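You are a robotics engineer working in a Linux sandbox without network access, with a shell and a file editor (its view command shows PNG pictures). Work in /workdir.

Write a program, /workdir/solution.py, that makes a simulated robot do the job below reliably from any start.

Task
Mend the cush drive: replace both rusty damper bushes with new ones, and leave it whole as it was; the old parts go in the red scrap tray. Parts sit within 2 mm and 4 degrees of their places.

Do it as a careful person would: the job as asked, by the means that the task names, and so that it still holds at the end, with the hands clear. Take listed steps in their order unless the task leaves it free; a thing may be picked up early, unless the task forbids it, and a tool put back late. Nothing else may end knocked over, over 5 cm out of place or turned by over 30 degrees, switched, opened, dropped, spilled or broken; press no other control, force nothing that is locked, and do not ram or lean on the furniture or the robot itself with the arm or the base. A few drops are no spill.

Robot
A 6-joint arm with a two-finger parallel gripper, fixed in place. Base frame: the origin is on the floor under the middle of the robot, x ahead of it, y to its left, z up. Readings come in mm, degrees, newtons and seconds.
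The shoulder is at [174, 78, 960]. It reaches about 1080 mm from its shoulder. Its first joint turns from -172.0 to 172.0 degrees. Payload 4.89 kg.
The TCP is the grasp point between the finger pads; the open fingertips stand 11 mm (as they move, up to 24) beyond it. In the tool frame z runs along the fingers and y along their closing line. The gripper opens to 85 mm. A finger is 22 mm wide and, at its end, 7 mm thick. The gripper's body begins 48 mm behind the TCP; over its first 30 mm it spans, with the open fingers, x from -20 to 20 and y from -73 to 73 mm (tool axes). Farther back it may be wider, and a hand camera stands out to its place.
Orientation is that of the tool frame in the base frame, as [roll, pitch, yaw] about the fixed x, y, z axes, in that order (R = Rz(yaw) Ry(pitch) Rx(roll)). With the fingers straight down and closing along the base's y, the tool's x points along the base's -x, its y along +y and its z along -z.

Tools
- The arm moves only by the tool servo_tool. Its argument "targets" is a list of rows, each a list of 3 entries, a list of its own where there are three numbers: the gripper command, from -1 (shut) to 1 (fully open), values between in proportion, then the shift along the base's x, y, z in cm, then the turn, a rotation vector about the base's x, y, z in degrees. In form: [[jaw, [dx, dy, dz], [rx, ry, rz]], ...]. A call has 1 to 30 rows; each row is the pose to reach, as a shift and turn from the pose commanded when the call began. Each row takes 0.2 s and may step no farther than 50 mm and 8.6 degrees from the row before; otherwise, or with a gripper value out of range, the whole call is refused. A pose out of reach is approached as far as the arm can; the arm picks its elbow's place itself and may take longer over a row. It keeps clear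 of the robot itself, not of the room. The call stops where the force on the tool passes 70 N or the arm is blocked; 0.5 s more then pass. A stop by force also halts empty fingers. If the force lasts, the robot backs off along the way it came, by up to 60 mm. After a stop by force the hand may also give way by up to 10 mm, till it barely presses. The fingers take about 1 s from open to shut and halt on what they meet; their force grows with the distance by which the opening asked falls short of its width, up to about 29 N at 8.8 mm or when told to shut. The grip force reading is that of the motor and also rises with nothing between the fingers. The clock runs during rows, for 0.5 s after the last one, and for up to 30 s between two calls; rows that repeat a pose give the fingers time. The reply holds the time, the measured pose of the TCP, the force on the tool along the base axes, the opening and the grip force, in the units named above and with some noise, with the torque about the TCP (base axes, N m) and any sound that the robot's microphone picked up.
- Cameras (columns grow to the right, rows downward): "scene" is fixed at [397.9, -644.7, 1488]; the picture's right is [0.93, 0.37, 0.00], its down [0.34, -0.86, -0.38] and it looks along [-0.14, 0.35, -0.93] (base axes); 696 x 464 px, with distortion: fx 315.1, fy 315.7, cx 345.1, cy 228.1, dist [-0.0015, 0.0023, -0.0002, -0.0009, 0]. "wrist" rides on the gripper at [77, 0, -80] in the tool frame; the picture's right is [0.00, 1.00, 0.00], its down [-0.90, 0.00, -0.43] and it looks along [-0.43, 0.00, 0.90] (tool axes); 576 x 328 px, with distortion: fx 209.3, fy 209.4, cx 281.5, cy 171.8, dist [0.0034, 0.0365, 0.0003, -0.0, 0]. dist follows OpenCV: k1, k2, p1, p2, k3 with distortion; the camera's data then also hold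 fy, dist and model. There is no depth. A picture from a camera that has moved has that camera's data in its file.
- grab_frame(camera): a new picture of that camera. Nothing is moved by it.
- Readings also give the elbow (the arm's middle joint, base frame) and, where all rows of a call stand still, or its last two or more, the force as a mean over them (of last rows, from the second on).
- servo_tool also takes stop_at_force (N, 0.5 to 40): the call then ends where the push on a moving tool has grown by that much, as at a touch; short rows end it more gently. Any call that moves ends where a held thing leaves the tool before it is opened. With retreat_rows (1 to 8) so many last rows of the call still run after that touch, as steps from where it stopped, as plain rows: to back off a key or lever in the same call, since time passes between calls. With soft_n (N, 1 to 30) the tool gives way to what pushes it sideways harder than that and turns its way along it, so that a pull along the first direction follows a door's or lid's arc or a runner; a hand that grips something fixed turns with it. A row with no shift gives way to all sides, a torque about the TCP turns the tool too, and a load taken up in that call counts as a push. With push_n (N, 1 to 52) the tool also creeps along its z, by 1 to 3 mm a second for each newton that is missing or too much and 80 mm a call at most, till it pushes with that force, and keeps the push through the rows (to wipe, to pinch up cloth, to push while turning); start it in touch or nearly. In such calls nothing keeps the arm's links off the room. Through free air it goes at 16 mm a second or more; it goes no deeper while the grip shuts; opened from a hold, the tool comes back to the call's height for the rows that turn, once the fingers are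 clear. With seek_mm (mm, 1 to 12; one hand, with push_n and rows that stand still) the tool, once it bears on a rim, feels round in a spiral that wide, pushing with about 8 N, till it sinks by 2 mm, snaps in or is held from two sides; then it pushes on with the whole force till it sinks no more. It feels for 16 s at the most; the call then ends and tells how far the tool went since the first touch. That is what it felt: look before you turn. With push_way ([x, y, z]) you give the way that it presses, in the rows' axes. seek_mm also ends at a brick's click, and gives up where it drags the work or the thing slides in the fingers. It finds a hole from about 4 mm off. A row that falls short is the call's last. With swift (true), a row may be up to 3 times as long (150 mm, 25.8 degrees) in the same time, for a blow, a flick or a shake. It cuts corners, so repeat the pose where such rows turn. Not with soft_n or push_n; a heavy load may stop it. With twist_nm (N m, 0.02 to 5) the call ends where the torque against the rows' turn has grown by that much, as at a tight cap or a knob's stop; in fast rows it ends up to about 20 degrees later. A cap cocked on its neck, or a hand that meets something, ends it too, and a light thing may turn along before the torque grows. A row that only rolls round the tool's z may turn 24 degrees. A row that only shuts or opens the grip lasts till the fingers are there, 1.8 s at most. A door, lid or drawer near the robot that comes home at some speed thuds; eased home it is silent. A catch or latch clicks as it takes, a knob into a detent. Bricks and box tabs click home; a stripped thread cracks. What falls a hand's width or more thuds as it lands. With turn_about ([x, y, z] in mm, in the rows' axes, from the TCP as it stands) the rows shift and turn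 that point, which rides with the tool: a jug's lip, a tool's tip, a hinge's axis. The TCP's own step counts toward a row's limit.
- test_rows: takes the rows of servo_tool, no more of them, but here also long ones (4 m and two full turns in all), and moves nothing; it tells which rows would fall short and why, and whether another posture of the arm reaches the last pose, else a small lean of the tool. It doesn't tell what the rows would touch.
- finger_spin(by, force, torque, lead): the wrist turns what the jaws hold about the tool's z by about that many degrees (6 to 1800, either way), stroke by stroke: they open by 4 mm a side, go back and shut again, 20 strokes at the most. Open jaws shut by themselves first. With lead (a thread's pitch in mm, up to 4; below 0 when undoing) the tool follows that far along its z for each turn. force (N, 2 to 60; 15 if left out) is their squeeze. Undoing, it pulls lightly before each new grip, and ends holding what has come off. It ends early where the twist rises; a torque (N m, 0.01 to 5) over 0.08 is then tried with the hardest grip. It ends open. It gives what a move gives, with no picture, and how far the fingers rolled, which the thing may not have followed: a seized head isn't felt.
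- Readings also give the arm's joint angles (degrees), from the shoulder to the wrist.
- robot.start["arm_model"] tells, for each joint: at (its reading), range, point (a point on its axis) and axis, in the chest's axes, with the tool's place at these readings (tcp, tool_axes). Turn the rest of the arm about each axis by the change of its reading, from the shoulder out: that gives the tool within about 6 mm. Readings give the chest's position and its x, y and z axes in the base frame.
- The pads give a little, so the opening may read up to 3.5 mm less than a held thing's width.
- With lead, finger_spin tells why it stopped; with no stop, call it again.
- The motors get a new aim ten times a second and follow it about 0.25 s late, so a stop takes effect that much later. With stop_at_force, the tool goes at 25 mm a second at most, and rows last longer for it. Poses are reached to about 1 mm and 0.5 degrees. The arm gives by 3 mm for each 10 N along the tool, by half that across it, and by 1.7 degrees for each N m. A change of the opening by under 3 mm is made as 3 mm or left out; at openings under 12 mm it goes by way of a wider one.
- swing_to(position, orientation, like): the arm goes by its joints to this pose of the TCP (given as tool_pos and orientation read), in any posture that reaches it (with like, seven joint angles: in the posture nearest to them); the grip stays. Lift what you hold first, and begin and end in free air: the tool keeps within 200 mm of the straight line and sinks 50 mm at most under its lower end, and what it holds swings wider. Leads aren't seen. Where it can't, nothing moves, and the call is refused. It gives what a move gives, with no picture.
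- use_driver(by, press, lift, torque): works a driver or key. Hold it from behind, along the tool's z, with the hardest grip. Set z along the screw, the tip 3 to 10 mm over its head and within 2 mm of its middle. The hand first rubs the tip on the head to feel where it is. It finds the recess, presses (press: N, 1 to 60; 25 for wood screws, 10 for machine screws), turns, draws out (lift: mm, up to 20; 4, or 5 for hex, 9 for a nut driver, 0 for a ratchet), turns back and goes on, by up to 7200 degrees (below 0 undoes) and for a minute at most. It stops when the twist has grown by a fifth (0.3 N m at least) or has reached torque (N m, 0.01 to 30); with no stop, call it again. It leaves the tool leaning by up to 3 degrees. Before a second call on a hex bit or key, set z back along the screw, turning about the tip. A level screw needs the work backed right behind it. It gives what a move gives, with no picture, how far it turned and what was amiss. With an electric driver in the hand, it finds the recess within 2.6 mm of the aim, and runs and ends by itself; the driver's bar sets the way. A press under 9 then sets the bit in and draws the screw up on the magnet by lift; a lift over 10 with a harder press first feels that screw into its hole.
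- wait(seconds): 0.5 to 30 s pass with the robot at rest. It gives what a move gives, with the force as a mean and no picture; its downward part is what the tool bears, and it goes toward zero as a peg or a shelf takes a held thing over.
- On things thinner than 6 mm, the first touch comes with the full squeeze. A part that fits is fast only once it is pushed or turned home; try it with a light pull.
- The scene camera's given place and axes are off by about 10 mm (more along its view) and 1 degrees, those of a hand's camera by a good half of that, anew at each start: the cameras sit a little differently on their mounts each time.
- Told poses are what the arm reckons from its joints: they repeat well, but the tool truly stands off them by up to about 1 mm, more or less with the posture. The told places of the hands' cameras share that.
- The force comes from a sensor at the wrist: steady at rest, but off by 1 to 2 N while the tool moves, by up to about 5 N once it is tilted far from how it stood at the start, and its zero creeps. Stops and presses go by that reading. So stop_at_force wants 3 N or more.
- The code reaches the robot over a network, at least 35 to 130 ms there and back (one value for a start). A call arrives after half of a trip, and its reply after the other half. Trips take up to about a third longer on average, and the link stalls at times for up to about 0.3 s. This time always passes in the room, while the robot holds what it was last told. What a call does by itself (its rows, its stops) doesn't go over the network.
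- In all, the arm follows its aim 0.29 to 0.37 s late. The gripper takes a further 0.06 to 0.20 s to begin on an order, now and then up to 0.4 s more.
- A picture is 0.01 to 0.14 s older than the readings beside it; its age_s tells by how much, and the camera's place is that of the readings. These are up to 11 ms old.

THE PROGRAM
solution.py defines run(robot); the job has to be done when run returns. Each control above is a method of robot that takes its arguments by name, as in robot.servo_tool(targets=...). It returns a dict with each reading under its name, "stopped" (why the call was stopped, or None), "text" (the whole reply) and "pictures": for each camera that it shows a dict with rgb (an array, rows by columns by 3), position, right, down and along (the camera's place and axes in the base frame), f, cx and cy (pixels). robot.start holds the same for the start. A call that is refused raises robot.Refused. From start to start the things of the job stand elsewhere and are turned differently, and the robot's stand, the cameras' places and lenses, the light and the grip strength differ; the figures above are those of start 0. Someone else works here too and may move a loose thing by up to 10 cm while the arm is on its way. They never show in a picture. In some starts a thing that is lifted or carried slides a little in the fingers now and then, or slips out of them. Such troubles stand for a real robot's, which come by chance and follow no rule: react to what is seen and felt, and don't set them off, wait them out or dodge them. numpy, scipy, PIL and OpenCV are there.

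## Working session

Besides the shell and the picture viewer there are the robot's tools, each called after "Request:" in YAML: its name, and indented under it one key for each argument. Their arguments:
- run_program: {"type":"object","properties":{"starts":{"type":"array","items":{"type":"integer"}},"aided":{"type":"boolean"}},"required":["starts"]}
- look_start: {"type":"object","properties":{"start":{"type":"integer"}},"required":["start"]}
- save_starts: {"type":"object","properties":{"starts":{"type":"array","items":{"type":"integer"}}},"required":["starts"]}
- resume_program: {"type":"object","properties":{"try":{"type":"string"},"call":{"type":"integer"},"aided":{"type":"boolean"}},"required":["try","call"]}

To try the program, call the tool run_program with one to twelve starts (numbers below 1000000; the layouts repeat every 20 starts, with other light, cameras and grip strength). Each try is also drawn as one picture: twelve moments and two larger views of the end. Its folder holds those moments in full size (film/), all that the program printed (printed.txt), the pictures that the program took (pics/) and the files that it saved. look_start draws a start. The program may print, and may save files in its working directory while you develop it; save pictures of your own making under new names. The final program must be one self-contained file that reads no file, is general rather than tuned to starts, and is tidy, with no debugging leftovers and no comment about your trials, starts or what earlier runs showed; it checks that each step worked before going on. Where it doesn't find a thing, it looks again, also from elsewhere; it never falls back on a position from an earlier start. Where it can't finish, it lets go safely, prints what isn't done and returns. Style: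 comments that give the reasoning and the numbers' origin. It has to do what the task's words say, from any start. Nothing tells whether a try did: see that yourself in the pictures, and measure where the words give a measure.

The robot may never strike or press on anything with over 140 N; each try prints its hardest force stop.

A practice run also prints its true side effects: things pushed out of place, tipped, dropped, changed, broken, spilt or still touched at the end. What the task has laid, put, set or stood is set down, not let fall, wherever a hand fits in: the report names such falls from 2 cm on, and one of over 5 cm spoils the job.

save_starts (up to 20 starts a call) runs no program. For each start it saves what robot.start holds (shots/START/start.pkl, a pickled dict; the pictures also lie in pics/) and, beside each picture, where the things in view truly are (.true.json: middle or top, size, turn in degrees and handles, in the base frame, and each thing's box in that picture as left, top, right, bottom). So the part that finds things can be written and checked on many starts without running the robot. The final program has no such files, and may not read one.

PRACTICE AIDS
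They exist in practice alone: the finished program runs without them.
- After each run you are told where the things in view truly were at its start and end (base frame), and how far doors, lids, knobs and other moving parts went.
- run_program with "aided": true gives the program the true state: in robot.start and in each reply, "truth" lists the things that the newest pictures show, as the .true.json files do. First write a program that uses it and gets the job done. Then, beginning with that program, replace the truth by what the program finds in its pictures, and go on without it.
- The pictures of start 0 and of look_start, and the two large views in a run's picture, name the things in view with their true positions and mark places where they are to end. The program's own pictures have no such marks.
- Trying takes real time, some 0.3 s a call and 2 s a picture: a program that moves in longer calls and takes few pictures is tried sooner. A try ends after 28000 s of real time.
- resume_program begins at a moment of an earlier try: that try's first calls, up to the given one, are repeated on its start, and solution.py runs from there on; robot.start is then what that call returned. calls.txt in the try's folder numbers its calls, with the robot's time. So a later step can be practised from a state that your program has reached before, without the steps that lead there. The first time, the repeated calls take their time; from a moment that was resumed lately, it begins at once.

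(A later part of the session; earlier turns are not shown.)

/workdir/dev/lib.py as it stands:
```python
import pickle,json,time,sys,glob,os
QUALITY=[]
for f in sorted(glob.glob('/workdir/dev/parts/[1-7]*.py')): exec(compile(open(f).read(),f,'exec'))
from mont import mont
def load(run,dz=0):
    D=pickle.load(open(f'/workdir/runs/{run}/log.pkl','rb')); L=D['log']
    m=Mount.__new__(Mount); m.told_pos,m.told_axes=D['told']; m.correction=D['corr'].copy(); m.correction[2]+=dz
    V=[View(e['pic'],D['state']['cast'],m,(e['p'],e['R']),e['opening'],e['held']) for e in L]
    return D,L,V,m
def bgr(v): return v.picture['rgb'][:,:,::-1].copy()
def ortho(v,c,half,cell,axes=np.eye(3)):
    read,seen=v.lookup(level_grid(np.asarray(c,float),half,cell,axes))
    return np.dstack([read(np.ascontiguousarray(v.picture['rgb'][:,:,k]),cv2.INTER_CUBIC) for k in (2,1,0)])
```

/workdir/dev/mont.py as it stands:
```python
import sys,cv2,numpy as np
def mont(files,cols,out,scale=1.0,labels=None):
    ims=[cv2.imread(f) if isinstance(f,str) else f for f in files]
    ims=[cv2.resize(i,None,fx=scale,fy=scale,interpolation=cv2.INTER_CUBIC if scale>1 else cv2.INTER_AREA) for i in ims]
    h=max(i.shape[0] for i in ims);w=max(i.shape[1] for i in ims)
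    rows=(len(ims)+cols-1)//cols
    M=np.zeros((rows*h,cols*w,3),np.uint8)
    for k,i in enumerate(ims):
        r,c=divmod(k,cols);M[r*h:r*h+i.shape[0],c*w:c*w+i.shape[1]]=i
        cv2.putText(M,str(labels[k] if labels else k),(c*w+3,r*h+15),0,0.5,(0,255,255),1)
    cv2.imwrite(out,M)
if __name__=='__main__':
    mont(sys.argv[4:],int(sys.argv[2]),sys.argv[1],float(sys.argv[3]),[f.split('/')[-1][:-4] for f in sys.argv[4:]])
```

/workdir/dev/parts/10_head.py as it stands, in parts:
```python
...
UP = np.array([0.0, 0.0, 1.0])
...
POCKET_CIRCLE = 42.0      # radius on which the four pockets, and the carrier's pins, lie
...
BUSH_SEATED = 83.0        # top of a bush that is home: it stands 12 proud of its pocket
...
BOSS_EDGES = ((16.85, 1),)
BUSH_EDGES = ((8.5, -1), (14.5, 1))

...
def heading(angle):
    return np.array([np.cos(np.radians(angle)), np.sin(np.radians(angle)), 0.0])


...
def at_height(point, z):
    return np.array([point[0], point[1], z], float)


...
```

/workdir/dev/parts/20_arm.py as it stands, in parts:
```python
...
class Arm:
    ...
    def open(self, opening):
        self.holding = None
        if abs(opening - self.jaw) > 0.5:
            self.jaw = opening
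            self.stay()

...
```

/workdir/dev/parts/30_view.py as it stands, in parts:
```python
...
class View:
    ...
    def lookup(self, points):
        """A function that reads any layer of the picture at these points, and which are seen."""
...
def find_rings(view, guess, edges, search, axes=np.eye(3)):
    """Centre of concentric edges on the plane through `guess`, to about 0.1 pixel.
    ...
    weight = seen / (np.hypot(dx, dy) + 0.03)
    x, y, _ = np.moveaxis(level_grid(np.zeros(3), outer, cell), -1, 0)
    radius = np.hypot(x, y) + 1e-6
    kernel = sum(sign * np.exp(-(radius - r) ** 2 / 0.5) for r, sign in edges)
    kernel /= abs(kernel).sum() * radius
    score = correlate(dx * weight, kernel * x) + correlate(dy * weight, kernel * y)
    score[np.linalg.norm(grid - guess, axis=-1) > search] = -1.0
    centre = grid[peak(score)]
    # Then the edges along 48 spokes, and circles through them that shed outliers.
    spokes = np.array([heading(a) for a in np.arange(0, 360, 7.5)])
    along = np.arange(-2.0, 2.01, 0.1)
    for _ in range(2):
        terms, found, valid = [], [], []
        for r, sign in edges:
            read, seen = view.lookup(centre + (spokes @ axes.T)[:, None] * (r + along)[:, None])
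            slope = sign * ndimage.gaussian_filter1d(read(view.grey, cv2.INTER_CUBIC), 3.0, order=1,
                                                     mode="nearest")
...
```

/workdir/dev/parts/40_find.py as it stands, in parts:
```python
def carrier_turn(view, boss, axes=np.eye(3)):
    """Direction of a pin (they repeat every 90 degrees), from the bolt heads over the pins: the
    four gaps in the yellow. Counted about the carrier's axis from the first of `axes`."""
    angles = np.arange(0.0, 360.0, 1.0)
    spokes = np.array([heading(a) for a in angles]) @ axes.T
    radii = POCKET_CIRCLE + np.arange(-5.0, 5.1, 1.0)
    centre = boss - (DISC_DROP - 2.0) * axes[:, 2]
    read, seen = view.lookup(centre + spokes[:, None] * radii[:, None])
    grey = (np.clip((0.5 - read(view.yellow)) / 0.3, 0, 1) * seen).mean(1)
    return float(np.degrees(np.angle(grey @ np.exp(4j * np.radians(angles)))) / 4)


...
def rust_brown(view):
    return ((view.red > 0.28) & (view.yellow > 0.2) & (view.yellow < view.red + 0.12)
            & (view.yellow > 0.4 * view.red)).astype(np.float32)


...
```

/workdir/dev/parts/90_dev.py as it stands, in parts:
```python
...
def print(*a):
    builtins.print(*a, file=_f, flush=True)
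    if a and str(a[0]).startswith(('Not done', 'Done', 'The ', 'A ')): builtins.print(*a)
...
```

```bash
cd /workdir && ls runs/008_start10/pics | head -40; cat runs/008_start10/calls.txt | tail -40; cat > dev/t4.py <<'E'
import sys; sys.path.insert(0,'/workdir/dev')
from lib import *
D,L,V,m=load('008_start10',6)
print([(i,e['tag']) for i,e in enumerate(L)])
print(D['state'])
mont([bgr(v) for v in V[-12:]],3,'/workdir/dev/a.png',1.0,list(range(len(V)-12,len(V))))
E
python3 dev/t4.py
```

```text
000_scene.json
000_scene.png
000_wrist.json
000_wrist.png
002_wrist.json
002_wrist.png
005_wrist.json
005_wrist.png
007_wrist.json
007_wrist.png
009_wrist.json
009_wrist.png
012_wrist.json
012_wrist.png
014_wrist.json
014_wrist.png
017_wrist.json
017_wrist.png
019_wrist.json
019_wrist.png
021_wrist.json
021_wrist.png
024_wrist.json
024_wrist.png
034_wrist.json
034_wrist.png
036_wrist.json
036_wrist.png
038_wrist.json
038_wrist.png
046_wrist.json
046_wrist.png
048_wrist.json
048_wrist.png
051_wrist.json
051_wrist.png
059_wrist.json
059_wrist.png
061_wrist.json
061_wrist.png
27 36.8 s servo_tool
28 36.9 s grab_frame
29 38.9 s servo_tool
30 38.9 s grab_frame
31 40.7 s servo_tool
32 40.7 s grab_frame
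33 44.7 s servo_tool
34 45.8 s servo_tool
35 47.3 s servo_tool
36 51.3 s servo_tool
37 53.5 s servo_tool
38 53.5 s grab_frame
39 56.0 s servo_tool
40 56.1 s grab_frame
41 59.0 s servo_tool
42 59.1 s grab_frame
43 61.0 s servo_tool
44 66.0 s servo_tool
45 67.3 s servo_tool
46 69.6 s servo_tool
47 71.1 s servo_tool
48 71.2 s grab_frame
49 73.2 s servo_tool
50 73.2 s grab_frame
51 78.2 s servo_tool
52 78.2 s grab_frame
53 81.2 s servo_tool
54 81.2 s grab_frame
55 82.3 s servo_tool
56 82.4 s grab_frame
57 85.9 s servo_tool
58 86.0 s grab_frame
59 87.3 s servo_tool
60 87.3 s grab_frame
61 89.3 s servo_tool
62 92.0 s servo_tool
63 92.0 s grab_frame
64 93.4 s servo_tool
65 93.4 s grab_frame
66 95.3 s servo_tool
[(0, 'look_down_on'), (1, 'look_down_on'), (2, 'measure_drive'), (3, 'measure_drive'), (4, 'measure_drive'), (5, 'measure_drive'), (6, 'measure_drive'), (7, 'measure_drive'), (8, 'measure_drive'), (9, 'measure_drive'), (10, 'look_down_on'), (11, 'look_down_on'), (12, 'look_down_on'), (13, 'remove_carrier'), (14, 'remove_carrier'), (15, 'remove_carrier'), (16, 'do'), (17, 'do'), (18, 'do'), (19, 'do'), (20, 'do'), (21, 'do'), (22, 'do'), (23, 'do'), (24, 'do')]
{'cast': (np.float32(0.022045128), np.float32(0.004366882)), 'drive': array([265.00061737, 774.51066014, 746.71687299]), 'pins': -0.13489240725666732, 'tray': (array([445.00061737, 576.51066014, 746.71687299]), np.float64(54.0)), 'spares': [array([631.00061737, 621.51066014, 746.71687299]), array([340.00061737, 660.51066014, 746.71687299]), array([109.00061737, 885.51066014, 746.71687299]), array([ 58.00061737, 834.51066014, 746.71687299])], 'carrier': array([472.00061737, 756.51066014, 800.71687299])}
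```

View /workdir/dev/a.png

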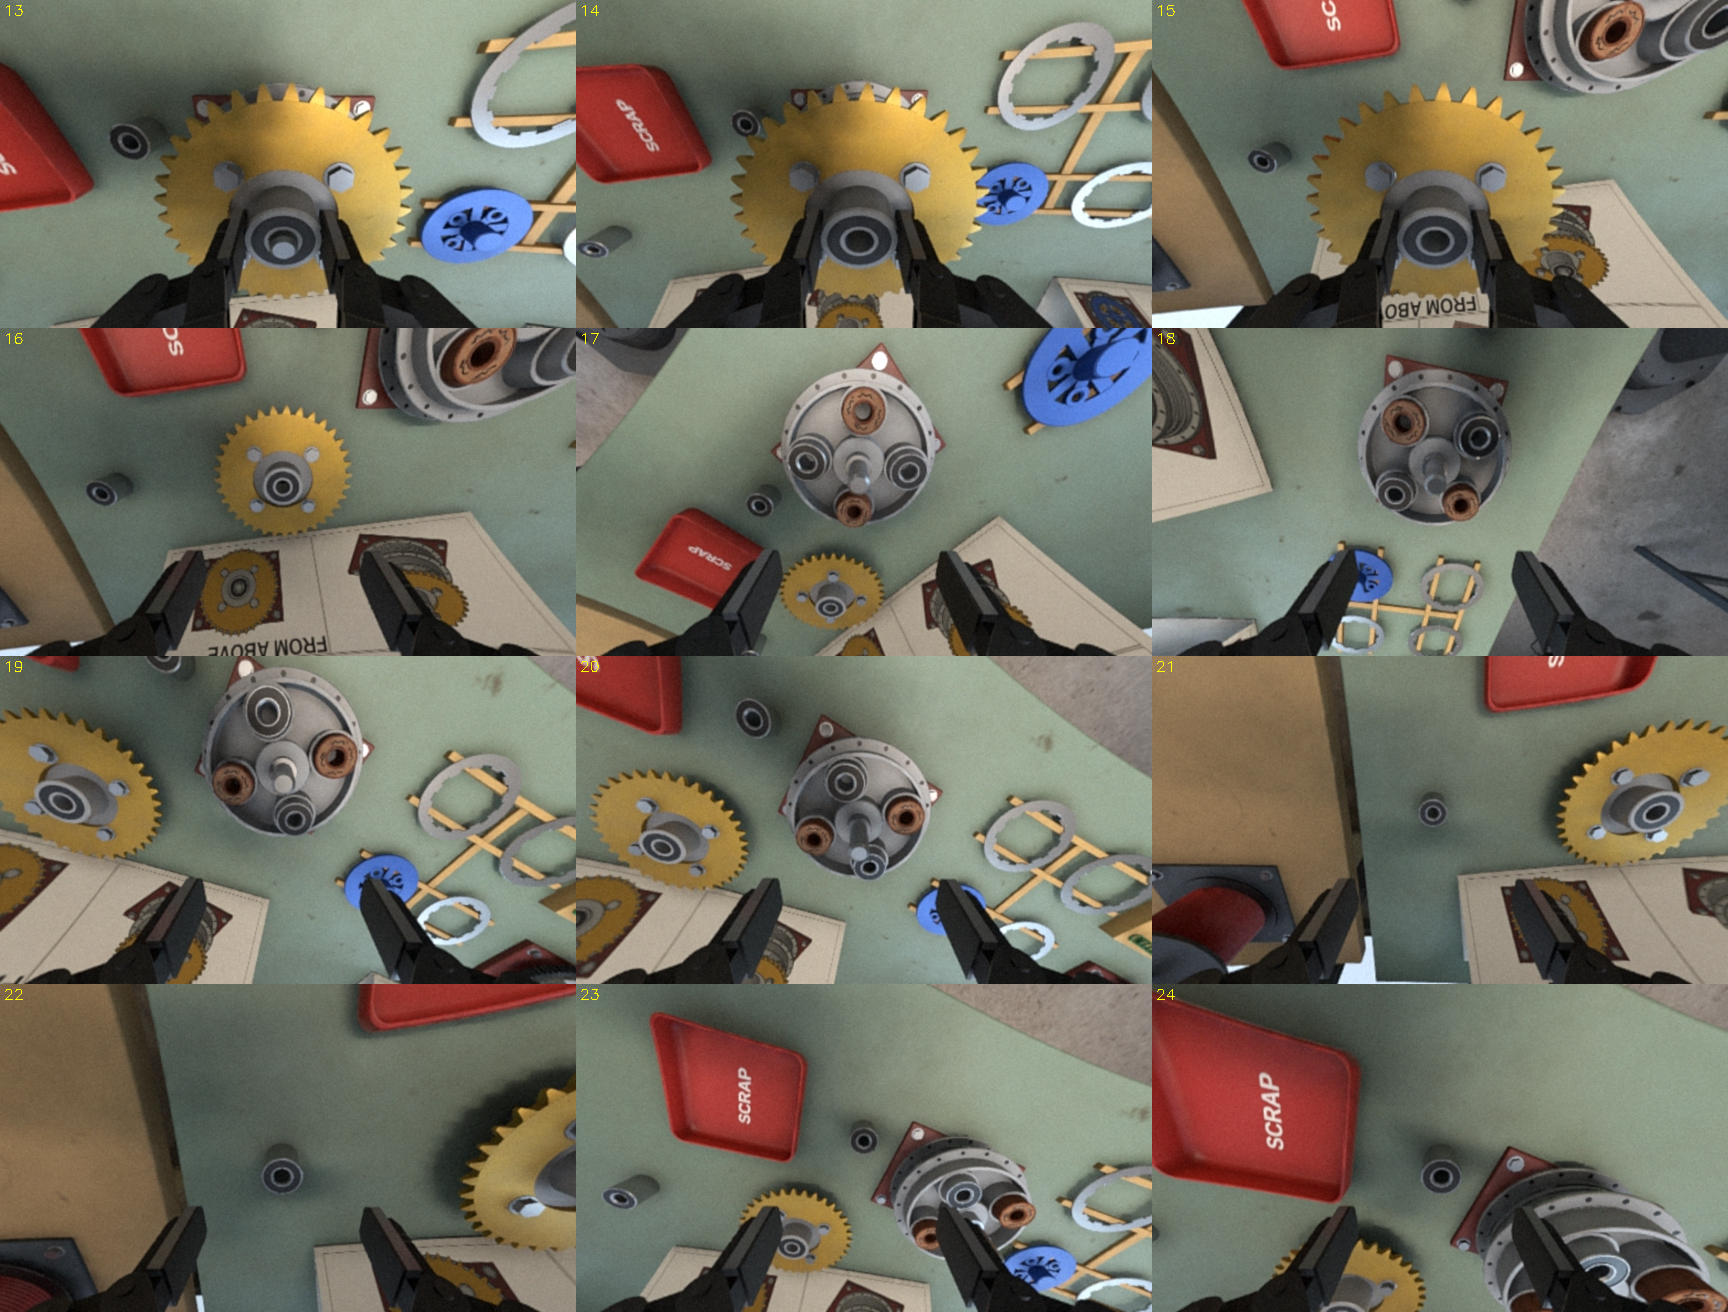

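```bash
cd /workdir && cat > dev/t5.py <<'E'
import sys; sys.path.insert(0,'/workdir/dev')
from lib import *
import matplotlib; matplotlib.use('Agg')
E
python3 -c "import matplotlib" ; cat > dev/t5.py <<'E'
import sys; sys.path.insert(0,'/workdir/dev')
from lib import *
np.set_printoptions(linewidth=250,precision=2,suppress=True)
sp=np.array([heading(a) for a in np.arange(0,360,5)])
rr=np.arange(0,20.1,1.0)
for run in ('008_start10','008_start13','008_start16'):
    D,L,V,m=load(run,6)
    S=D['state']; drive=S['drive']-6*UP
    print(run,drive, [ (t['name'],t.get('centre')) for t in (L[-1]['truth'] or [])])
    for i in (21,22,23,24):
        pl=S['spares'][(i-21)//2]; g=at_height(pl,drive[2]+31)
        for E in (((8.5,-1),(14.5,1)),((6.5,1),(8.5,-1)),((6.5,1),(8.5,-1),(14.8,1))):
            QUALITY.clear()
            r=find_rings(V[i],g,E,20)
            print(i,len(E),None if r is None else (r[0],round(r[1],3)),QUALITY)
        if r is not None:
            read,seen=V[i].lookup(r[0]+sp[:,None]*rr[:,None])
            print('   ',np.median(read(V[i].grey,cv2.INTER_CUBIC),0).round())
    for i in (17,18,19):
      for k in range(4):
        c=drive+BUSH_SEATED*UP+POCKET_CIRCLE*heading(S['pins']+90*k)
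        read,seen=V[i].lookup(c+sp[:,None]*rr[:,None])
        print(i,k,np.median(read(V[i].grey,cv2.INTER_CUBIC),0).round(), 'red',np.percentile(read(V[i].red)[:,9:15],[5,50,95]),'yel',np.percentile(read(V[i].yellow)[:,9:15],[5,50,95]), read(rust_brown(V[i]))[:,9:15].mean().round(2))
E
python3 dev/t5.py
```

```text
008_start10 [265.   774.51 740.72] [('damper bush', [633.0, 623.0, 755.0]), ('damper bush', [337.0, 666.0, 755.0]), ('damper bush', [265.0, 732.0, 807.0]), ('sprocket carrier', [473.0, 757.0, 767.0]), ('rusty damper bush', [307.0, 774.0, 807.0]), ('rusty damper bush', [223.0, 774.0, 807.0]), ('cush scrap', None), ('red scrap tray', [444.0, 576.0, 753.0]), ('cush drive leaflet', [562.0, 924.0, 873.0]), ('steel plate', [71.0, 874.0, 750.0]), ('pressure plate', [172.0, 976.0, 760.0]), ('plate rest', [72.0, 974.0, 744.0])]
21 2 (array([633.71, 623.12, 771.72]), np.float64(0.964)) [(0.59, 0.55, np.float64(0.964))]
21 2 (array([633.4 , 623.23, 771.72]), np.float64(1.039)) [(0.71, 0.77, np.float64(1.039))]
21 3 (array([633.38, 623.05, 771.72]), np.float64(0.96)) [(0.58, 0.6, np.float64(0.96))]
    [ 22.  21.  21.  22.  24.  30.  54.  89. 104.  78.  55.  48.  48.  54.  76.  95.  90.  79.  75.  77.  77.]
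22 2 (array([632.92, 623.56, 771.72]), np.float64(0.98)) [(0.62, 0.56, np.float64(0.98))]
22 2 (array([632.84, 623.48, 771.72]), np.float64(1.044)) [(0.73, 0.89, np.float64(1.044))]
22 3 (array([632.6 , 623.25, 771.72]), np.float64(0.982)) [(0.59, 0.65, np.float64(0.982))]
    [15. 14. 14. 15. 14. 13. 36. 74. 94. 66. 46. 45. 44. 42. 66. 93. 77. 64. 64. 66. 67.]
23 2 None [(0.67, 0.51, np.float64(0.976))]
23 2 (array([337.35, 666.29, 771.72]), np.float64(1.055)) [(0.7, 0.62, np.float64(1.055))]
23 3 (array([337.17, 666.27, 771.72]), np.float64(0.957)) [(0.68, 0.65, np.float64(0.957))]
    [ 8.  9. 10. 10.  8. 19. 48. 79. 90. 69. 47. 41. 40. 43. 64. 88. 90. 83. 83. 86. 85.]
24 2 (array([337.13, 665.58, 771.72]), np.float64(0.978)) [(0.65, 0.59, np.float64(0.978))]
24 2 (array([336.95, 665.22, 771.72]), np.float64(1.019)) [(0.75, 0.72, np.float64(1.019))]
24 3 (array([336.89, 665.  , 771.72]), np.float64(0.979)) [(0.62, 0.7, np.float64(0.979))]
    [10. 10. 11.  9.  8. 11. 42. 80. 97. 69. 45. 45. 44. 46. 67. 89. 91. 82. 82. 81. 81.]
17 0 [13. 14. 16. 17. 17. 22. 38. 54. 67. 81. 86. 79. 86. 88. 82. 72. 68. 62. 62. 73. 88.] red [0.21 0.25 0.3 ] yel [0.16 0.2  0.23] 0.11
17 1 [ 42.  40.  38.  40.  41.  47.  69. 101. 130.  96.  62.  61.  60.  60.  88. 126. 109.  97. 107. 113. 115.] red [-0.04 -0.01  0.01] yel [-0.05 -0.03  0.01] 0.0
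17 2 [106. 103.  98.  98.  88.  70.  57.  68.  82. 109. 111. 100. 106. 113. 106.  85. 106. 164. 157. 144. 147.] red [0.24 0.28 0.33] yel [0.2  0.23 0.27] 0.52
17 3 [ 41.  38.  37.  36.  35.  42.  69.  94. 112.  80.  53.  51.  51.  53.  78. 121. 101.  93.  96.  95. 100.] red [-0.01  0.03  0.05] yel [-0.    0.03  0.06] 0.0
18 0 [35. 37. 34. 29. 24. 13. 24. 48. 63. 82. 84. 73. 81. 90. 83. 64. 70. 94. 99. 96. 88.] red [0.2  0.24 0.28] yel [0.16 0.19 0.22] 0.03
18 1 [ 14.  14.  15.  16.  13.  16.  45.  87. 112.  83.  53.  53.  54.  54.  80. 109.  92.  75.  83.  92.  93.] red [-0.02  0.    0.03] yel [-0.03  0.    0.02] 0.0
18 2 [ 10.  10.   9.  11.   8.  10.  28.  48.  71.  97. 102.  95.  97. 102.  95.  81.  70.  83.  86.  97. 110.] red [0.22 0.27 0.3 ] yel [0.19 0.22 0.24] 0.25
18 3 [21. 19. 20. 22. 21. 23. 43. 76. 76. 43. 24. 24. 24. 25. 44. 72. 75. 66. 60. 61. 64.] red [-0.11 -0.05  0.02] yel [-0.1  -0.04  0.03] 0.0
19 0 [ 7.  7.  9.  8. 11. 14. 26. 41. 59. 76. 79. 72. 73. 81. 77. 62. 60. 47. 53. 63. 87.] red [0.19 0.24 0.28] yel [0.14 0.19 0.23] 0.05
19 1 [ 18.  18.  19.  20.  21.  27.  49.  85. 110.  83.  55.  50.  50.  52.  74. 111. 103.  82.  82.  81. 101.] red [-0.07 -0.03  0.01] yel [-0.07 -0.04  0.01] 0.0
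19 2 [ 11.  11.  13.  11.  14.  14.  47.  71.  81. 106. 109.  95. 104. 114. 105.  84.  79. 121. 148. 158. 144.] red [0.25 0.29 0.33] yel [0.21 0.24 0.26] 0.71
19 3 [ 58.  58.  57.  52.  45.  47.  60.  94. 140.  82.  62.  66.  68.  67.  93. 135. 106.  92. 119. 118. 107.] red [0.01 0.04 0.06] yel [0.02 0.05 0.07] 0.0
008_start13 [734.54 210.29 739.62] [('damper bush', [875.0, 37.0, 755.0]), ('damper bush', [896.0, -166.0, 755.0]), ('sprocket carrier', [630.0, 48.0, 767.0]), ('cush scrap', None), ('red scrap tray', [742.0, -86.0, 753.0]), ('cush drive leaflet', [1070.0, 31.0, 873.0])]
21 2 None [(0.62, 0.5, np.float64(0.976))]
21 2 (array([874.55,  38.22, 770.62]), np.float64(1.053)) [(0.71, 0.79, np.float64(1.053))]
21 3 (array([874.26,  38.19, 770.62]), np.float64(0.966)) [(0.59, 0.61, np.float64(0.966))]
    [22. 22. 23. 24. 22. 24. 45. 77. 90. 70. 45. 42. 41. 44. 65. 88. 82. 71. 66. 66. 67.]
22 2 (array([874.64,  37.8 , 770.62]), np.float64(0.988)) [(0.65, 0.75, np.float64(0.988))]
22 2 (array([874.43,  37.94, 770.62]), np.float64(1.04)) [(0.75, 0.84, np.float64(1.04))]
22 3 (array([874.06,  38.02, 770.62]), np.float64(0.994)) [(0.61, 0.69, np.float64(0.994))]
    [12. 12. 12. 14. 13. 13. 36. 80. 94. 67. 43. 43. 43. 40. 56. 94. 77. 63. 62. 63. 64.]
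23 2 (array([ 895.61, -165.71,  770.62]), np.float64(0.978)) [(0.65, 0.58, np.float64(0.978))]
23 2 (array([ 895.55, -165.64,  770.62]), np.float64(1.034)) [(0.74, 0.85, np.float64(1.034))]
23 3 (array([ 895.45, -165.56,  770.62]), np.float64(0.965)) [(0.63, 0.65, np.float64(0.965))]
    [20. 20. 22. 23. 21. 25. 46. 80. 96. 70. 46. 41. 41. 44. 67. 87. 83. 73. 71. 72. 74.]
24 2 (array([ 895.71, -165.72,  770.62]), np.float64(0.989)) [(0.64, 0.77, np.float64(0.989))]
24 2 (array([ 895.54, -165.61,  770.62]), np.float64(1.043)) [(0.74, 0.84, np.float64(1.043))]
24 3 (array([ 895.31, -165.47,  770.62]), np.float64(0.988)) [(0.6, 0.63, np.float64(0.988))]
    [15. 14. 15. 15. 15. 16. 34. 72. 96. 68. 44. 43. 44. 42. 60. 98. 81. 69. 69. 71. 72.]
17 0 [ 43.  42.  41.  39.  40.  41.  62.  92. 127.  87.  55.  56.  57.  54.  79. 125.  97.  94. 101. 107. 109.] red [-0.03  0.    0.04] yel [-0.04 -0.02  0.02] 0.0
17 1 [113. 115. 112. 112. 107.  75.  56.  60.  74. 102. 100.  86.  96. 106. 101.  75.  94. 141. 132. 119. 124.] red [0.25 0.29 0.33] yel [0.2  0.23 0.27] 0.64
17 2 [ 36.  35.  34.  35.  34.  36.  52.  79. 103.  62.  39.  40.  40.  39.  62.  97.  86.  77.  75.  75.  82.] red [-0.02  0.02  0.05] yel [-0.01  0.03  0.05] 0.0
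17 3 [16. 16. 16. 17. 15. 18. 33. 49. 62. 78. 81. 73. 80. 84. 78. 66. 61. 56. 62. 64. 73.] red [0.22 0.25 0.29] yel [0.17 0.19 0.22] 0.05
18 0 [ 14.  15.  15.  16.  14.  18.  35.  83. 112.  77.  51.  52.  51.  51.  76. 112.  94.  66.  74.  90.  94.] red [-0.05 -0.01  0.02] yel [-0.04 -0.02  0.01] 0.0
18 1 [  5.   5.   7.   7.   6.   9.  32.  54.  70.  89.  89.  78.  85.  92.  86.  74.  67.  77.  84.  92. 112.] red [0.22 0.26 0.29] yel [0.17 0.2  0.23] 0.14
18 2 [ 14.  15.  16.  19.  19.  19.  35.  71. 111.  56.  36.  37.  36.  33.  57. 101.  73.  51.  59.  64.  62.] red [-0.04  0.02  0.07] yel [-0.04  0.01  0.07] 0.0
18 3 [47. 49. 35. 22. 17. 16. 40. 55. 60. 78. 82. 73. 82. 84. 79. 65. 69. 79. 91. 90. 85.] red [0.18 0.25 0.29] yel [0.14 0.18 0.23] 0.09
19 0 [ 33.  32.  30.  29.  28.  30.  54.  93. 123.  86.  54.  55.  56.  53.  75. 117. 100.  78.  76.  91.  89.] red [-0.06 -0.02  0.02] yel [-0.06 -0.02  0.01] 0.0
19 1 [ 19.  15.  11.  11.  10.   9.  31.  60.  76.  98.  99.  88.  96. 101.  96.  78.  71. 107. 126. 133. 127.] red [0.25 0.29 0.32] yel [0.19 0.23 0.25] 0.62
19 2 [ 30.  31.  32.  36.  34.  31.  41.  74. 104.  51.  36.  36.  37.  35.  51. 103.  81.  73.  88.  82.  81.] red [-0.01  0.02  0.05] yel [-0.02  0.02  0.05] 0.0
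19 3 [10. 11. 10. 11. 14. 19. 32. 52. 62. 78. 83. 76. 79. 85. 79. 68. 62. 52. 57. 73. 80.] red [0.22 0.25 0.29] yel [0.16 0.19 0.22] 0.05
008_start16 [ 409.95 -684.98  739.9 ] [('damper bush', [236.0, -777.0, 755.0]), ('damper bush', [440.0, -715.0, 807.0]), ('damper bush', [242.0, -637.0, 755.0]), ('damper bush', [381.0, -655.0, 807.0]), ('sprocket carrier', [29.0, -825.0, 767.0]), ('rusty damper bush', [381.0, -715.0, 807.0]), ('cush scrap', None), ('cush drive leaflet', [314.0, -955.0, 873.0]), ('red scrap tray', [55.0, -665.0, 753.0]), ('pressure plate', [618.0, -762.0, 760.0]), ('steel plate', [618.0, -618.0, 750.0])]
21 2 None [(0.0, 0.0, np.float64(1.0))]
21 2 None [(0.0, 0.0, np.float64(1.0))]
21 3 None [(0.0, 0.0, np.float64(1.0))]
22 2 None [(0.39, 0.47, np.float64(0.961))]
22 2 None [(0.51, 0.49, np.float64(1.052))]
22 3 None [(0.4, 0.41, np.float64(0.958))]
23 2 None [(0.58, 0.43, np.float64(0.968))]
23 2 None [(0.56, 0.5, np.float64(1.095))]
23 3 None [(0.56, 0.42, np.float64(0.939))]
24 2 (array([ 235.37, -776.43,  770.9 ]), np.float64(0.969)) [(0.67, 0.59, np.float64(0.969))]
24 2 None [(0.61, 0.43, np.float64(1.05))]
24 3 None [(0.6, 0.48, np.float64(0.947))]
17 0 [114. 114. 114. 114. 114. 114. 114. 114. 114. 114. 114. 114. 114. 114. 114. 114. 114. 114. 114. 114. 114.] red [-0.1 -0.1 -0.1] yel [0.13 0.13 0.13] 0.0
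17 1 [114. 114. 114. 114. 114. 114. 114. 114. 114. 114. 114. 114. 114. 114. 114. 114. 114. 114. 114. 114. 114.] red [-0.1 -0.1 -0.1] yel [0.13 0.13 0.13] 0.0
17 2 [114. 114. 114. 114. 114. 114. 114. 114. 114. 114. 114. 114. 114. 114. 114. 114. 114. 114. 114. 114. 114.] red [-0.1 -0.1 -0.1] yel [0.13 0.13 0.13] 0.0
17 3 [114. 114. 114. 114. 114. 114. 114. 114. 114. 114. 114. 114. 114. 114. 114. 114. 114. 114. 114. 114. 114.] red [-0.1 -0.1 -0.1] yel [0.13 0.13 0.13] 0.0
18 0 [126. 126. 126. 126. 126. 126. 126. 126. 126. 126. 126. 126. 126. 126. 126. 126. 126. 126. 126. 126. 126.] red [-0.09 -0.09 -0.09] yel [0.13 0.13 0.13] 0.0
18 1 [126. 126. 126. 126. 126. 126. 126. 126. 126. 126. 126. 126. 126. 126. 126. 126. 126. 126. 126. 126. 126.] red [-0.09 -0.09 -0.09] yel [0.13 0.13 0.13] 0.0
18 2 [126. 126. 126. 126. 126. 126. 126. 126. 126. 126. 126. 126. 126. 126. 126. 126. 126. 126. 126. 126. 126.] red [-0.09 -0.09 -0.09] yel [0.13 0.13 0.13] 0.0
18 3 [126. 126. 126. 126. 126. 126. 126. 126. 126. 126. 126. 126. 126. 126. 126. 126. 126. 126. 126. 126. 126.] red [-0.09 -0.09 -0.09] yel [0.13 0.13 0.13] 0.0
19 0 [ 44.  44.  44.  46.  47.  53.  77. 109. 129. 104.  68.  63.  64.  65.  98. 128. 114. 101. 112. 120. 121.] red [-0.02 -0.01  0.01] yel [-0.04 -0.02 -0.  ] 0.0
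19 1 [108. 107. 105. 104. 102.  82.  60.  68.  88. 109. 112.  99. 107. 115. 108.  94. 114. 153. 153. 148. 152.] red [0.26 0.29 0.33] yel [0.2  0.23 0.25] 0.64
19 2 [ 40.  39.  39.  40.  39.  42.  65.  90. 111.  88.  56.  53.  52.  54.  83. 112. 105.  93.  89.  91.  98.] red [-0.02  0.01  0.03] yel [-0.01  0.    0.02] 0.0
19 3 [19. 18. 17. 18. 20. 24. 36. 49. 64. 80. 85. 79. 83. 87. 82. 75. 68. 64. 66. 70. 77.] red [0.23 0.26 0.3 ] yel [0.19 0.21 0.23] 0.2Traceback (most recent call last):
  File "<string>", line 1, in <module>
    import matplotlib
ModuleNotFoundError: No module named 'matplotlib'
```

```bash
cd /workdir && python3 - <<'E'
import re
p='dev/parts/10_head.py'; s=open(p).read()
s=s.replace("BUSH_EDGES = ((8.5, -1), (14.5, 1))","BUSH_EDGES = ((6.7, 1), (8.8, -1), (14.2, 1))")
open(p,'w').write(s)
p='dev/parts/40_find.py'; s=open(p).read()
print(s[:200])
p='dev/parts/30_view.py'; s=open(p).read()
old=s[s.index("    # Then the edges along 48 spokes"):s.index("def carrier_turn")] if "def carrier_turn" in s else s[s.index("    # Then the edges along 48 spokes"):]
new='''    # Then the edges along 48 spokes, and circles through them that shed outliers. Blur widens
    # thin rings, so each circle gets a radius of its own.
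    spokes = np.array([heading(a) for a in np.arange(0, 360, 7.5)])
    along = np.arange(-2.0, 2.01, 0.1)
    for _ in range(2):
        terms, found, valid = [], [], []
        for own, (r, sign) in zip(np.eye(len(edges)), edges):
            read, seen = view.lookup(centre + (spokes @ axes.T)[:, None] * (r + along)[:, None])
            slope = sign * ndimage.gaussian_filter1d(read(view.grey, cv2.INTER_CUBIC), 3.0, order=1,
                                                     mode="nearest")
            crest = np.clip(slope - 0.6 * slope.max(1, keepdims=True), 0.0, None) + 1e-9
            found.append(crest @ along / crest.sum(1))
            valid.append(seen.all(1) & (slope.max(1) > 0.15))
            terms.append(np.column_stack([spokes[:, :2], np.tile(own, (len(spokes), 1))]))
        terms, found, valid = np.vstack(terms), np.concatenate(found), np.concatenate(valid)
        weight = valid.astype(float)
        for _ in range(6):
            fit = np.linalg.lstsq(terms * weight[:, None], found * weight, rcond=None)[0]
            miss = terms @ fit - found
            weight = valid / np.hypot(1.0, miss / 0.2)
        centre = centre + axes[:, :2] @ fit[:2]
    QUALITY.append((round(float(score.max()), 2), round(float(np.mean(valid & (abs(miss) < 0.5))), 2), fit[2:].round(2).tolist()))  # DEV
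    if score.max() < 0.3 or np.mean(valid & (abs(miss) < 0.5)) < 0.55:
        return None
    return centre, 1.0 + fit[2:].sum() / sum(r for r, _ in edges)


'''
s=s.replace(old,new); open(p,'w').write(s)
E
grep -n "def " dev/parts/30_view.py dev/parts/40_find.py
cat > dev/t5.py <<'E'
import sys; sys.path.insert(0,'/workdir/dev')
from lib import *
np.set_printoptions(linewidth=250,precision=2,suppress=True)
for run in ('008_start10','008_start13','008_start16'):
    D,L,V,m=load(run,6); n=len(V)
    S=D['state']; drive=S['drive']-6*UP
    for i in range(n-4,n):
        pl=S['spares'][(i-n+4)//2]; g=at_height(pl,drive[2]+31)
        QUALITY.clear()
        r=find_rings(V[i],g,BUSH_EDGES,20)
        print(i,None if r is None else (r[0],round(r[1],3)),QUALITY)
    for i in range(n-8,n-4):
      for k in range(4):
        c=drive+BUSH_SEATED*UP+POCKET_CIRCLE*heading(S['pins']+90*k)
        QUALITY.clear()
        r=find_rings(V[i],c,BUSH_EDGES,4)
        print('  ',i,k,None if r is None else (r[0]-c,round(r[1],3)),QUALITY)
E
python3 dev/t5.py
```

```text
def carrier_turn(view, boss, axes=np.eye(3)):
    """Direction of a pin (they repeat every 90 degrees), from the bolt heads over the pins: the
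    four gaps in the yellow. Counted about the carrier's 
dev/parts/30_view.py:3:def lens(picture, points):
dev/parts/30_view.py:16:def told_axes(picture):
dev/parts/30_view.py:21:def box(xs, ys, zs):
dev/parts/30_view.py:28:    def __init__(self, picture, tool_pos, tool_axes):
dev/parts/30_view.py:33:    def pose(self, tool_pos, tool_axes):
dev/parts/30_view.py:45:    def __init__(self, picture, cast=(0.0, 0.0), mount=None, tool=None, opening=85.0, held=None):
dev/parts/30_view.py:58:    def pose(self):
dev/parts/30_view.py:63:    def hide_hand(self, opening, held):
dev/parts/30_view.py:76:    def project(self, points):
dev/parts/30_view.py:80:    def lookup(self, points):
dev/parts/30_view.py:85:        def read(layer, mode=cv2.INTER_LINEAR):
dev/parts/30_view.py:92:def level_grid(centre, half, cell, axes=np.eye(3)):
dev/parts/30_view.py:99:def correlate(image, kernel):
dev/parts/30_view.py:104:def peak(score):
dev/parts/30_view.py:108:def colour_cast(picture):
dev/parts/30_view.py:120:def find_sprocket(view, around, half, heights):
dev/parts/30_view.py:141:def find_rings(view, guess, edges, search, axes=np.eye(3)):
dev/parts/40_find.py:1:def carrier_turn(view, boss, axes=np.eye(3)):
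dev/parts/40_find.py:13:def bare_bench(view):
dev/parts/40_find.py:26:def tray_red(view):
dev/parts/40_find.py:31:def rust_brown(view):
dev/parts/40_find.py:36:def overlay(views, layer, grid):
dev/parts/40_find.py:46:def find_tray(views, around, half, drive):
dev/parts/40_find.py:71:    def __init__(self, views, drive):
dev/parts/40_find.py:90:    def distance(self, point):
dev/parts/40_find.py:93:    def room(self, allowed):
dev/parts/40_find.py:97:    def small_things(self, known):
21 (array([633.52, 623.14, 771.72]), np.float64(0.988)) [(0.72, 0.98, [-0.34, 0.28, -0.3])]
22 (array([632.88, 623.51, 771.72]), np.float64(1.0)) [(0.78, 0.96, [-0.09, 0.14, -0.05])]
23 (array([337.23, 666.34, 771.72]), np.float64(0.987)) [(0.75, 0.99, [-0.62, 0.34, -0.11])]
24 (array([337.12, 665.49, 771.72]), np.float64(0.987)) [(0.78, 0.89, [-0.44, 0.13, -0.07])]
   17 0 None [(0.11, 0.31, [0.04, 0.63, 0.31])]
   17 1 (array([-0.2 ,  0.35,  0.  ]), np.float64(1.007)) [(0.77, 0.96, [0.07, 0.16, -0.03])]
   17 2 None [(0.2, 0.34, [-0.43, -0.18, -0.26])]
   17 3 (array([-0.18,  0.5 ,  0.  ]), np.float64(1.002)) [(0.76, 0.92, [0.02, 0.11, -0.07])]
   18 0 None [(0.19, 0.46, [0.07, 0.64, -0.08])]
   18 1 (array([0.02, 0.36, 0.  ]), np.float64(1.0)) [(0.77, 0.99, [-0.12, 0.23, -0.09])]
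   18 2 None [(0.14, 0.47, [0.21, 1.25, 0.72])]
   18 3 (array([0.4 , 0.56, 0.  ]), np.float64(0.981)) [(0.81, 0.99, [-0.51, -0.14, 0.1])]
   19 0 None [(0.11, 0.41, [0.09, 1.15, 0.18])]
   19 1 (array([-0.09,  0.22,  0.  ]), np.float64(1.003)) [(0.76, 0.94, [-0.08, 0.23, -0.05])]
   19 2 None [(0.25, 0.49, [-0.58, 0.23, -0.04])]
   19 3 (array([-0.06,  0.52,  0.  ]), np.float64(1.016)) [(0.78, 0.96, [0.49, -0.0, 0.0])]
   20 0 None [(0.12, 0.37, [0.13, 0.6, 0.05])]
   20 1 (array([ 0.24, -0.05,  0.  ]), np.float64(0.991)) [(0.7, 0.94, [-0.32, 0.22, -0.15])]
   20 2 None [(0.16, 0.36, [0.02, 0.87, 0.02])]
   20 3 (array([0.24, 0.01, 0.  ]), np.float64(0.999)) [(0.77, 0.97, [-0.11, 0.09, -0.0])]
21 (array([874.46,  38.15, 770.62]), np.float64(0.996)) [(0.75, 1.0, [-0.27, 0.31, -0.16])]
22 (array([874.53,  37.88, 770.62]), np.float64(1.006)) [(0.8, 0.9, [0.02, 0.11, 0.05])]
23 (array([ 895.61, -165.62,  770.62]), np.float64(0.991)) [(0.76, 0.97, [-0.28, 0.2, -0.18])]
24 (array([ 895.64, -165.67,  770.62]), np.float64(1.006)) [(0.79, 0.9, [0.03, 0.09, 0.05])]
   17 0 (array([0.05, 0.25, 0.  ]), np.float64(1.011)) [(0.76, 0.88, [0.22, 0.08, 0.03])]
   17 1 None [(0.14, 0.4, [-0.57, -0.65, 0.08])]
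   17 2 (array([0.12, 0.29, 0.  ]), np.float64(1.002)) [(0.77, 0.88, [0.03, 0.03, -0.0])]
   17 3 None [(0.13, 0.37, [0.19, 0.84, 0.02])]
   18 0 (array([ 0.04, -0.01,  0.  ]), np.float64(1.004)) [(0.79, 0.97, [-0.02, 0.12, 0.02])]
   18 1 None [(0.19, 0.4, [0.21, 0.9, 0.27])]
   18 2 (array([0.38, 0.08, 0.  ]), np.float64(0.99)) [(0.78, 0.92, [-0.29, -0.06, 0.05])]
   18 3 None [(0.14, 0.49, [0.28, 0.22, -0.11])]
   19 0 (array([-0.14, -0.  ,  0.  ]), np.float64(1.003)) [(0.79, 0.99, [-0.01, 0.12, -0.03])]
   19 1 None [(0.21, 0.42, [-0.02, 0.54, 0.0])]
   19 2 (array([0.21, 0.19, 0.  ]), np.float64(0.995)) [(0.81, 0.96, [-0.16, -0.09, 0.12])]
   19 3 None [(0.11, 0.38, [0.23, 0.59, 0.04])]
   20 0 (array([0.02, 0.03, 0.  ]), np.float64(1.002)) [(0.76, 0.94, [-0.2, 0.32, -0.05])]
   20 1 None [(0.1, 0.35, [-0.02, 0.91, 0.06])]
   20 2 (array([-0.06,  0.11,  0.  ]), np.float64(1.0)) [(0.79, 0.91, [-0.09, 0.03, 0.06])]
   20 3 None [(0.15, 0.44, [0.26, 1.11, 0.71])]
23 (array([ 242.29, -636.8 ,  770.9 ]), np.float64(0.98)) [(0.73, 1.0, [-0.72, 0.4, -0.26])]
24 (array([ 242.25, -636.71,  770.9 ]), np.float64(0.988)) [(0.78, 0.94, [-0.45, 0.19, -0.1])]
25 (array([ 235.18, -776.86,  770.9 ]), np.float64(0.981)) [(0.7, 0.99, [-0.63, 0.46, -0.39])]
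26 (array([ 235.38, -776.91,  770.9 ]), np.float64(0.983)) [(0.77, 0.92, [-0.56, 0.22, -0.16])]
   19 0 (array([0.12, 0.05, 0.  ]), np.float64(0.998)) [(0.74, 0.91, [-0.16, 0.28, -0.18])]
   19 1 None [(0.14, 0.31, [0.01, 0.09, -0.06])]
   19 2 (array([ 0.27, -0.01,  0.  ]), np.float64(1.002)) [(0.74, 0.93, [-0.05, 0.24, -0.14])]
   19 3 None [(0.09, 0.53, [0.16, 1.29, 1.36])]
   20 0 (array([-0.14, -0.18,  0.  ]), np.float64(0.984)) [(0.75, 0.99, [-0.5, 0.24, -0.22])]
   20 1 None [(0.17, 0.39, [-0.14, 0.84, 0.49])]
   20 2 (array([ 0.12, -0.42,  0.  ]), np.float64(0.982)) [(0.76, 0.97, [-0.52, 0.01, -0.01])]
   20 3 None [(0.16, 0.49, [0.11, 1.39, 0.47])]
   21 0 (array([0.03, 0.19, 0.  ]), np.float64(0.993)) [(0.75, 1.0, [-0.26, 0.28, -0.23])]
   21 1 None [(0.24, 0.44, [-0.43, 0.4, -0.07])]
   21 2 (array([ 0.53, -0.17,  0.  ]), np.float64(1.0)) [(0.77, 0.97, [0.06, 0.05, -0.1])]
   21 3 None [(0.13, 0.44, [0.06, 1.11, 0.42])]
   22 0 (array([-0.25,  0.41,  0.  ]), np.float64(0.987)) [(0.7, 0.99, [-0.51, 0.47, -0.36])]
   22 1 None [(0.17, 0.58, [0.05, 1.17, 0.96])]
   22 2 (array([0.05, 0.15, 0.  ]), np.float64(0.991)) [(0.76, 0.99, [-0.26, 0.18, -0.2])]
   22 3 None [(0.11, 0.49, [0.04, 0.92, 0.78])]
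```

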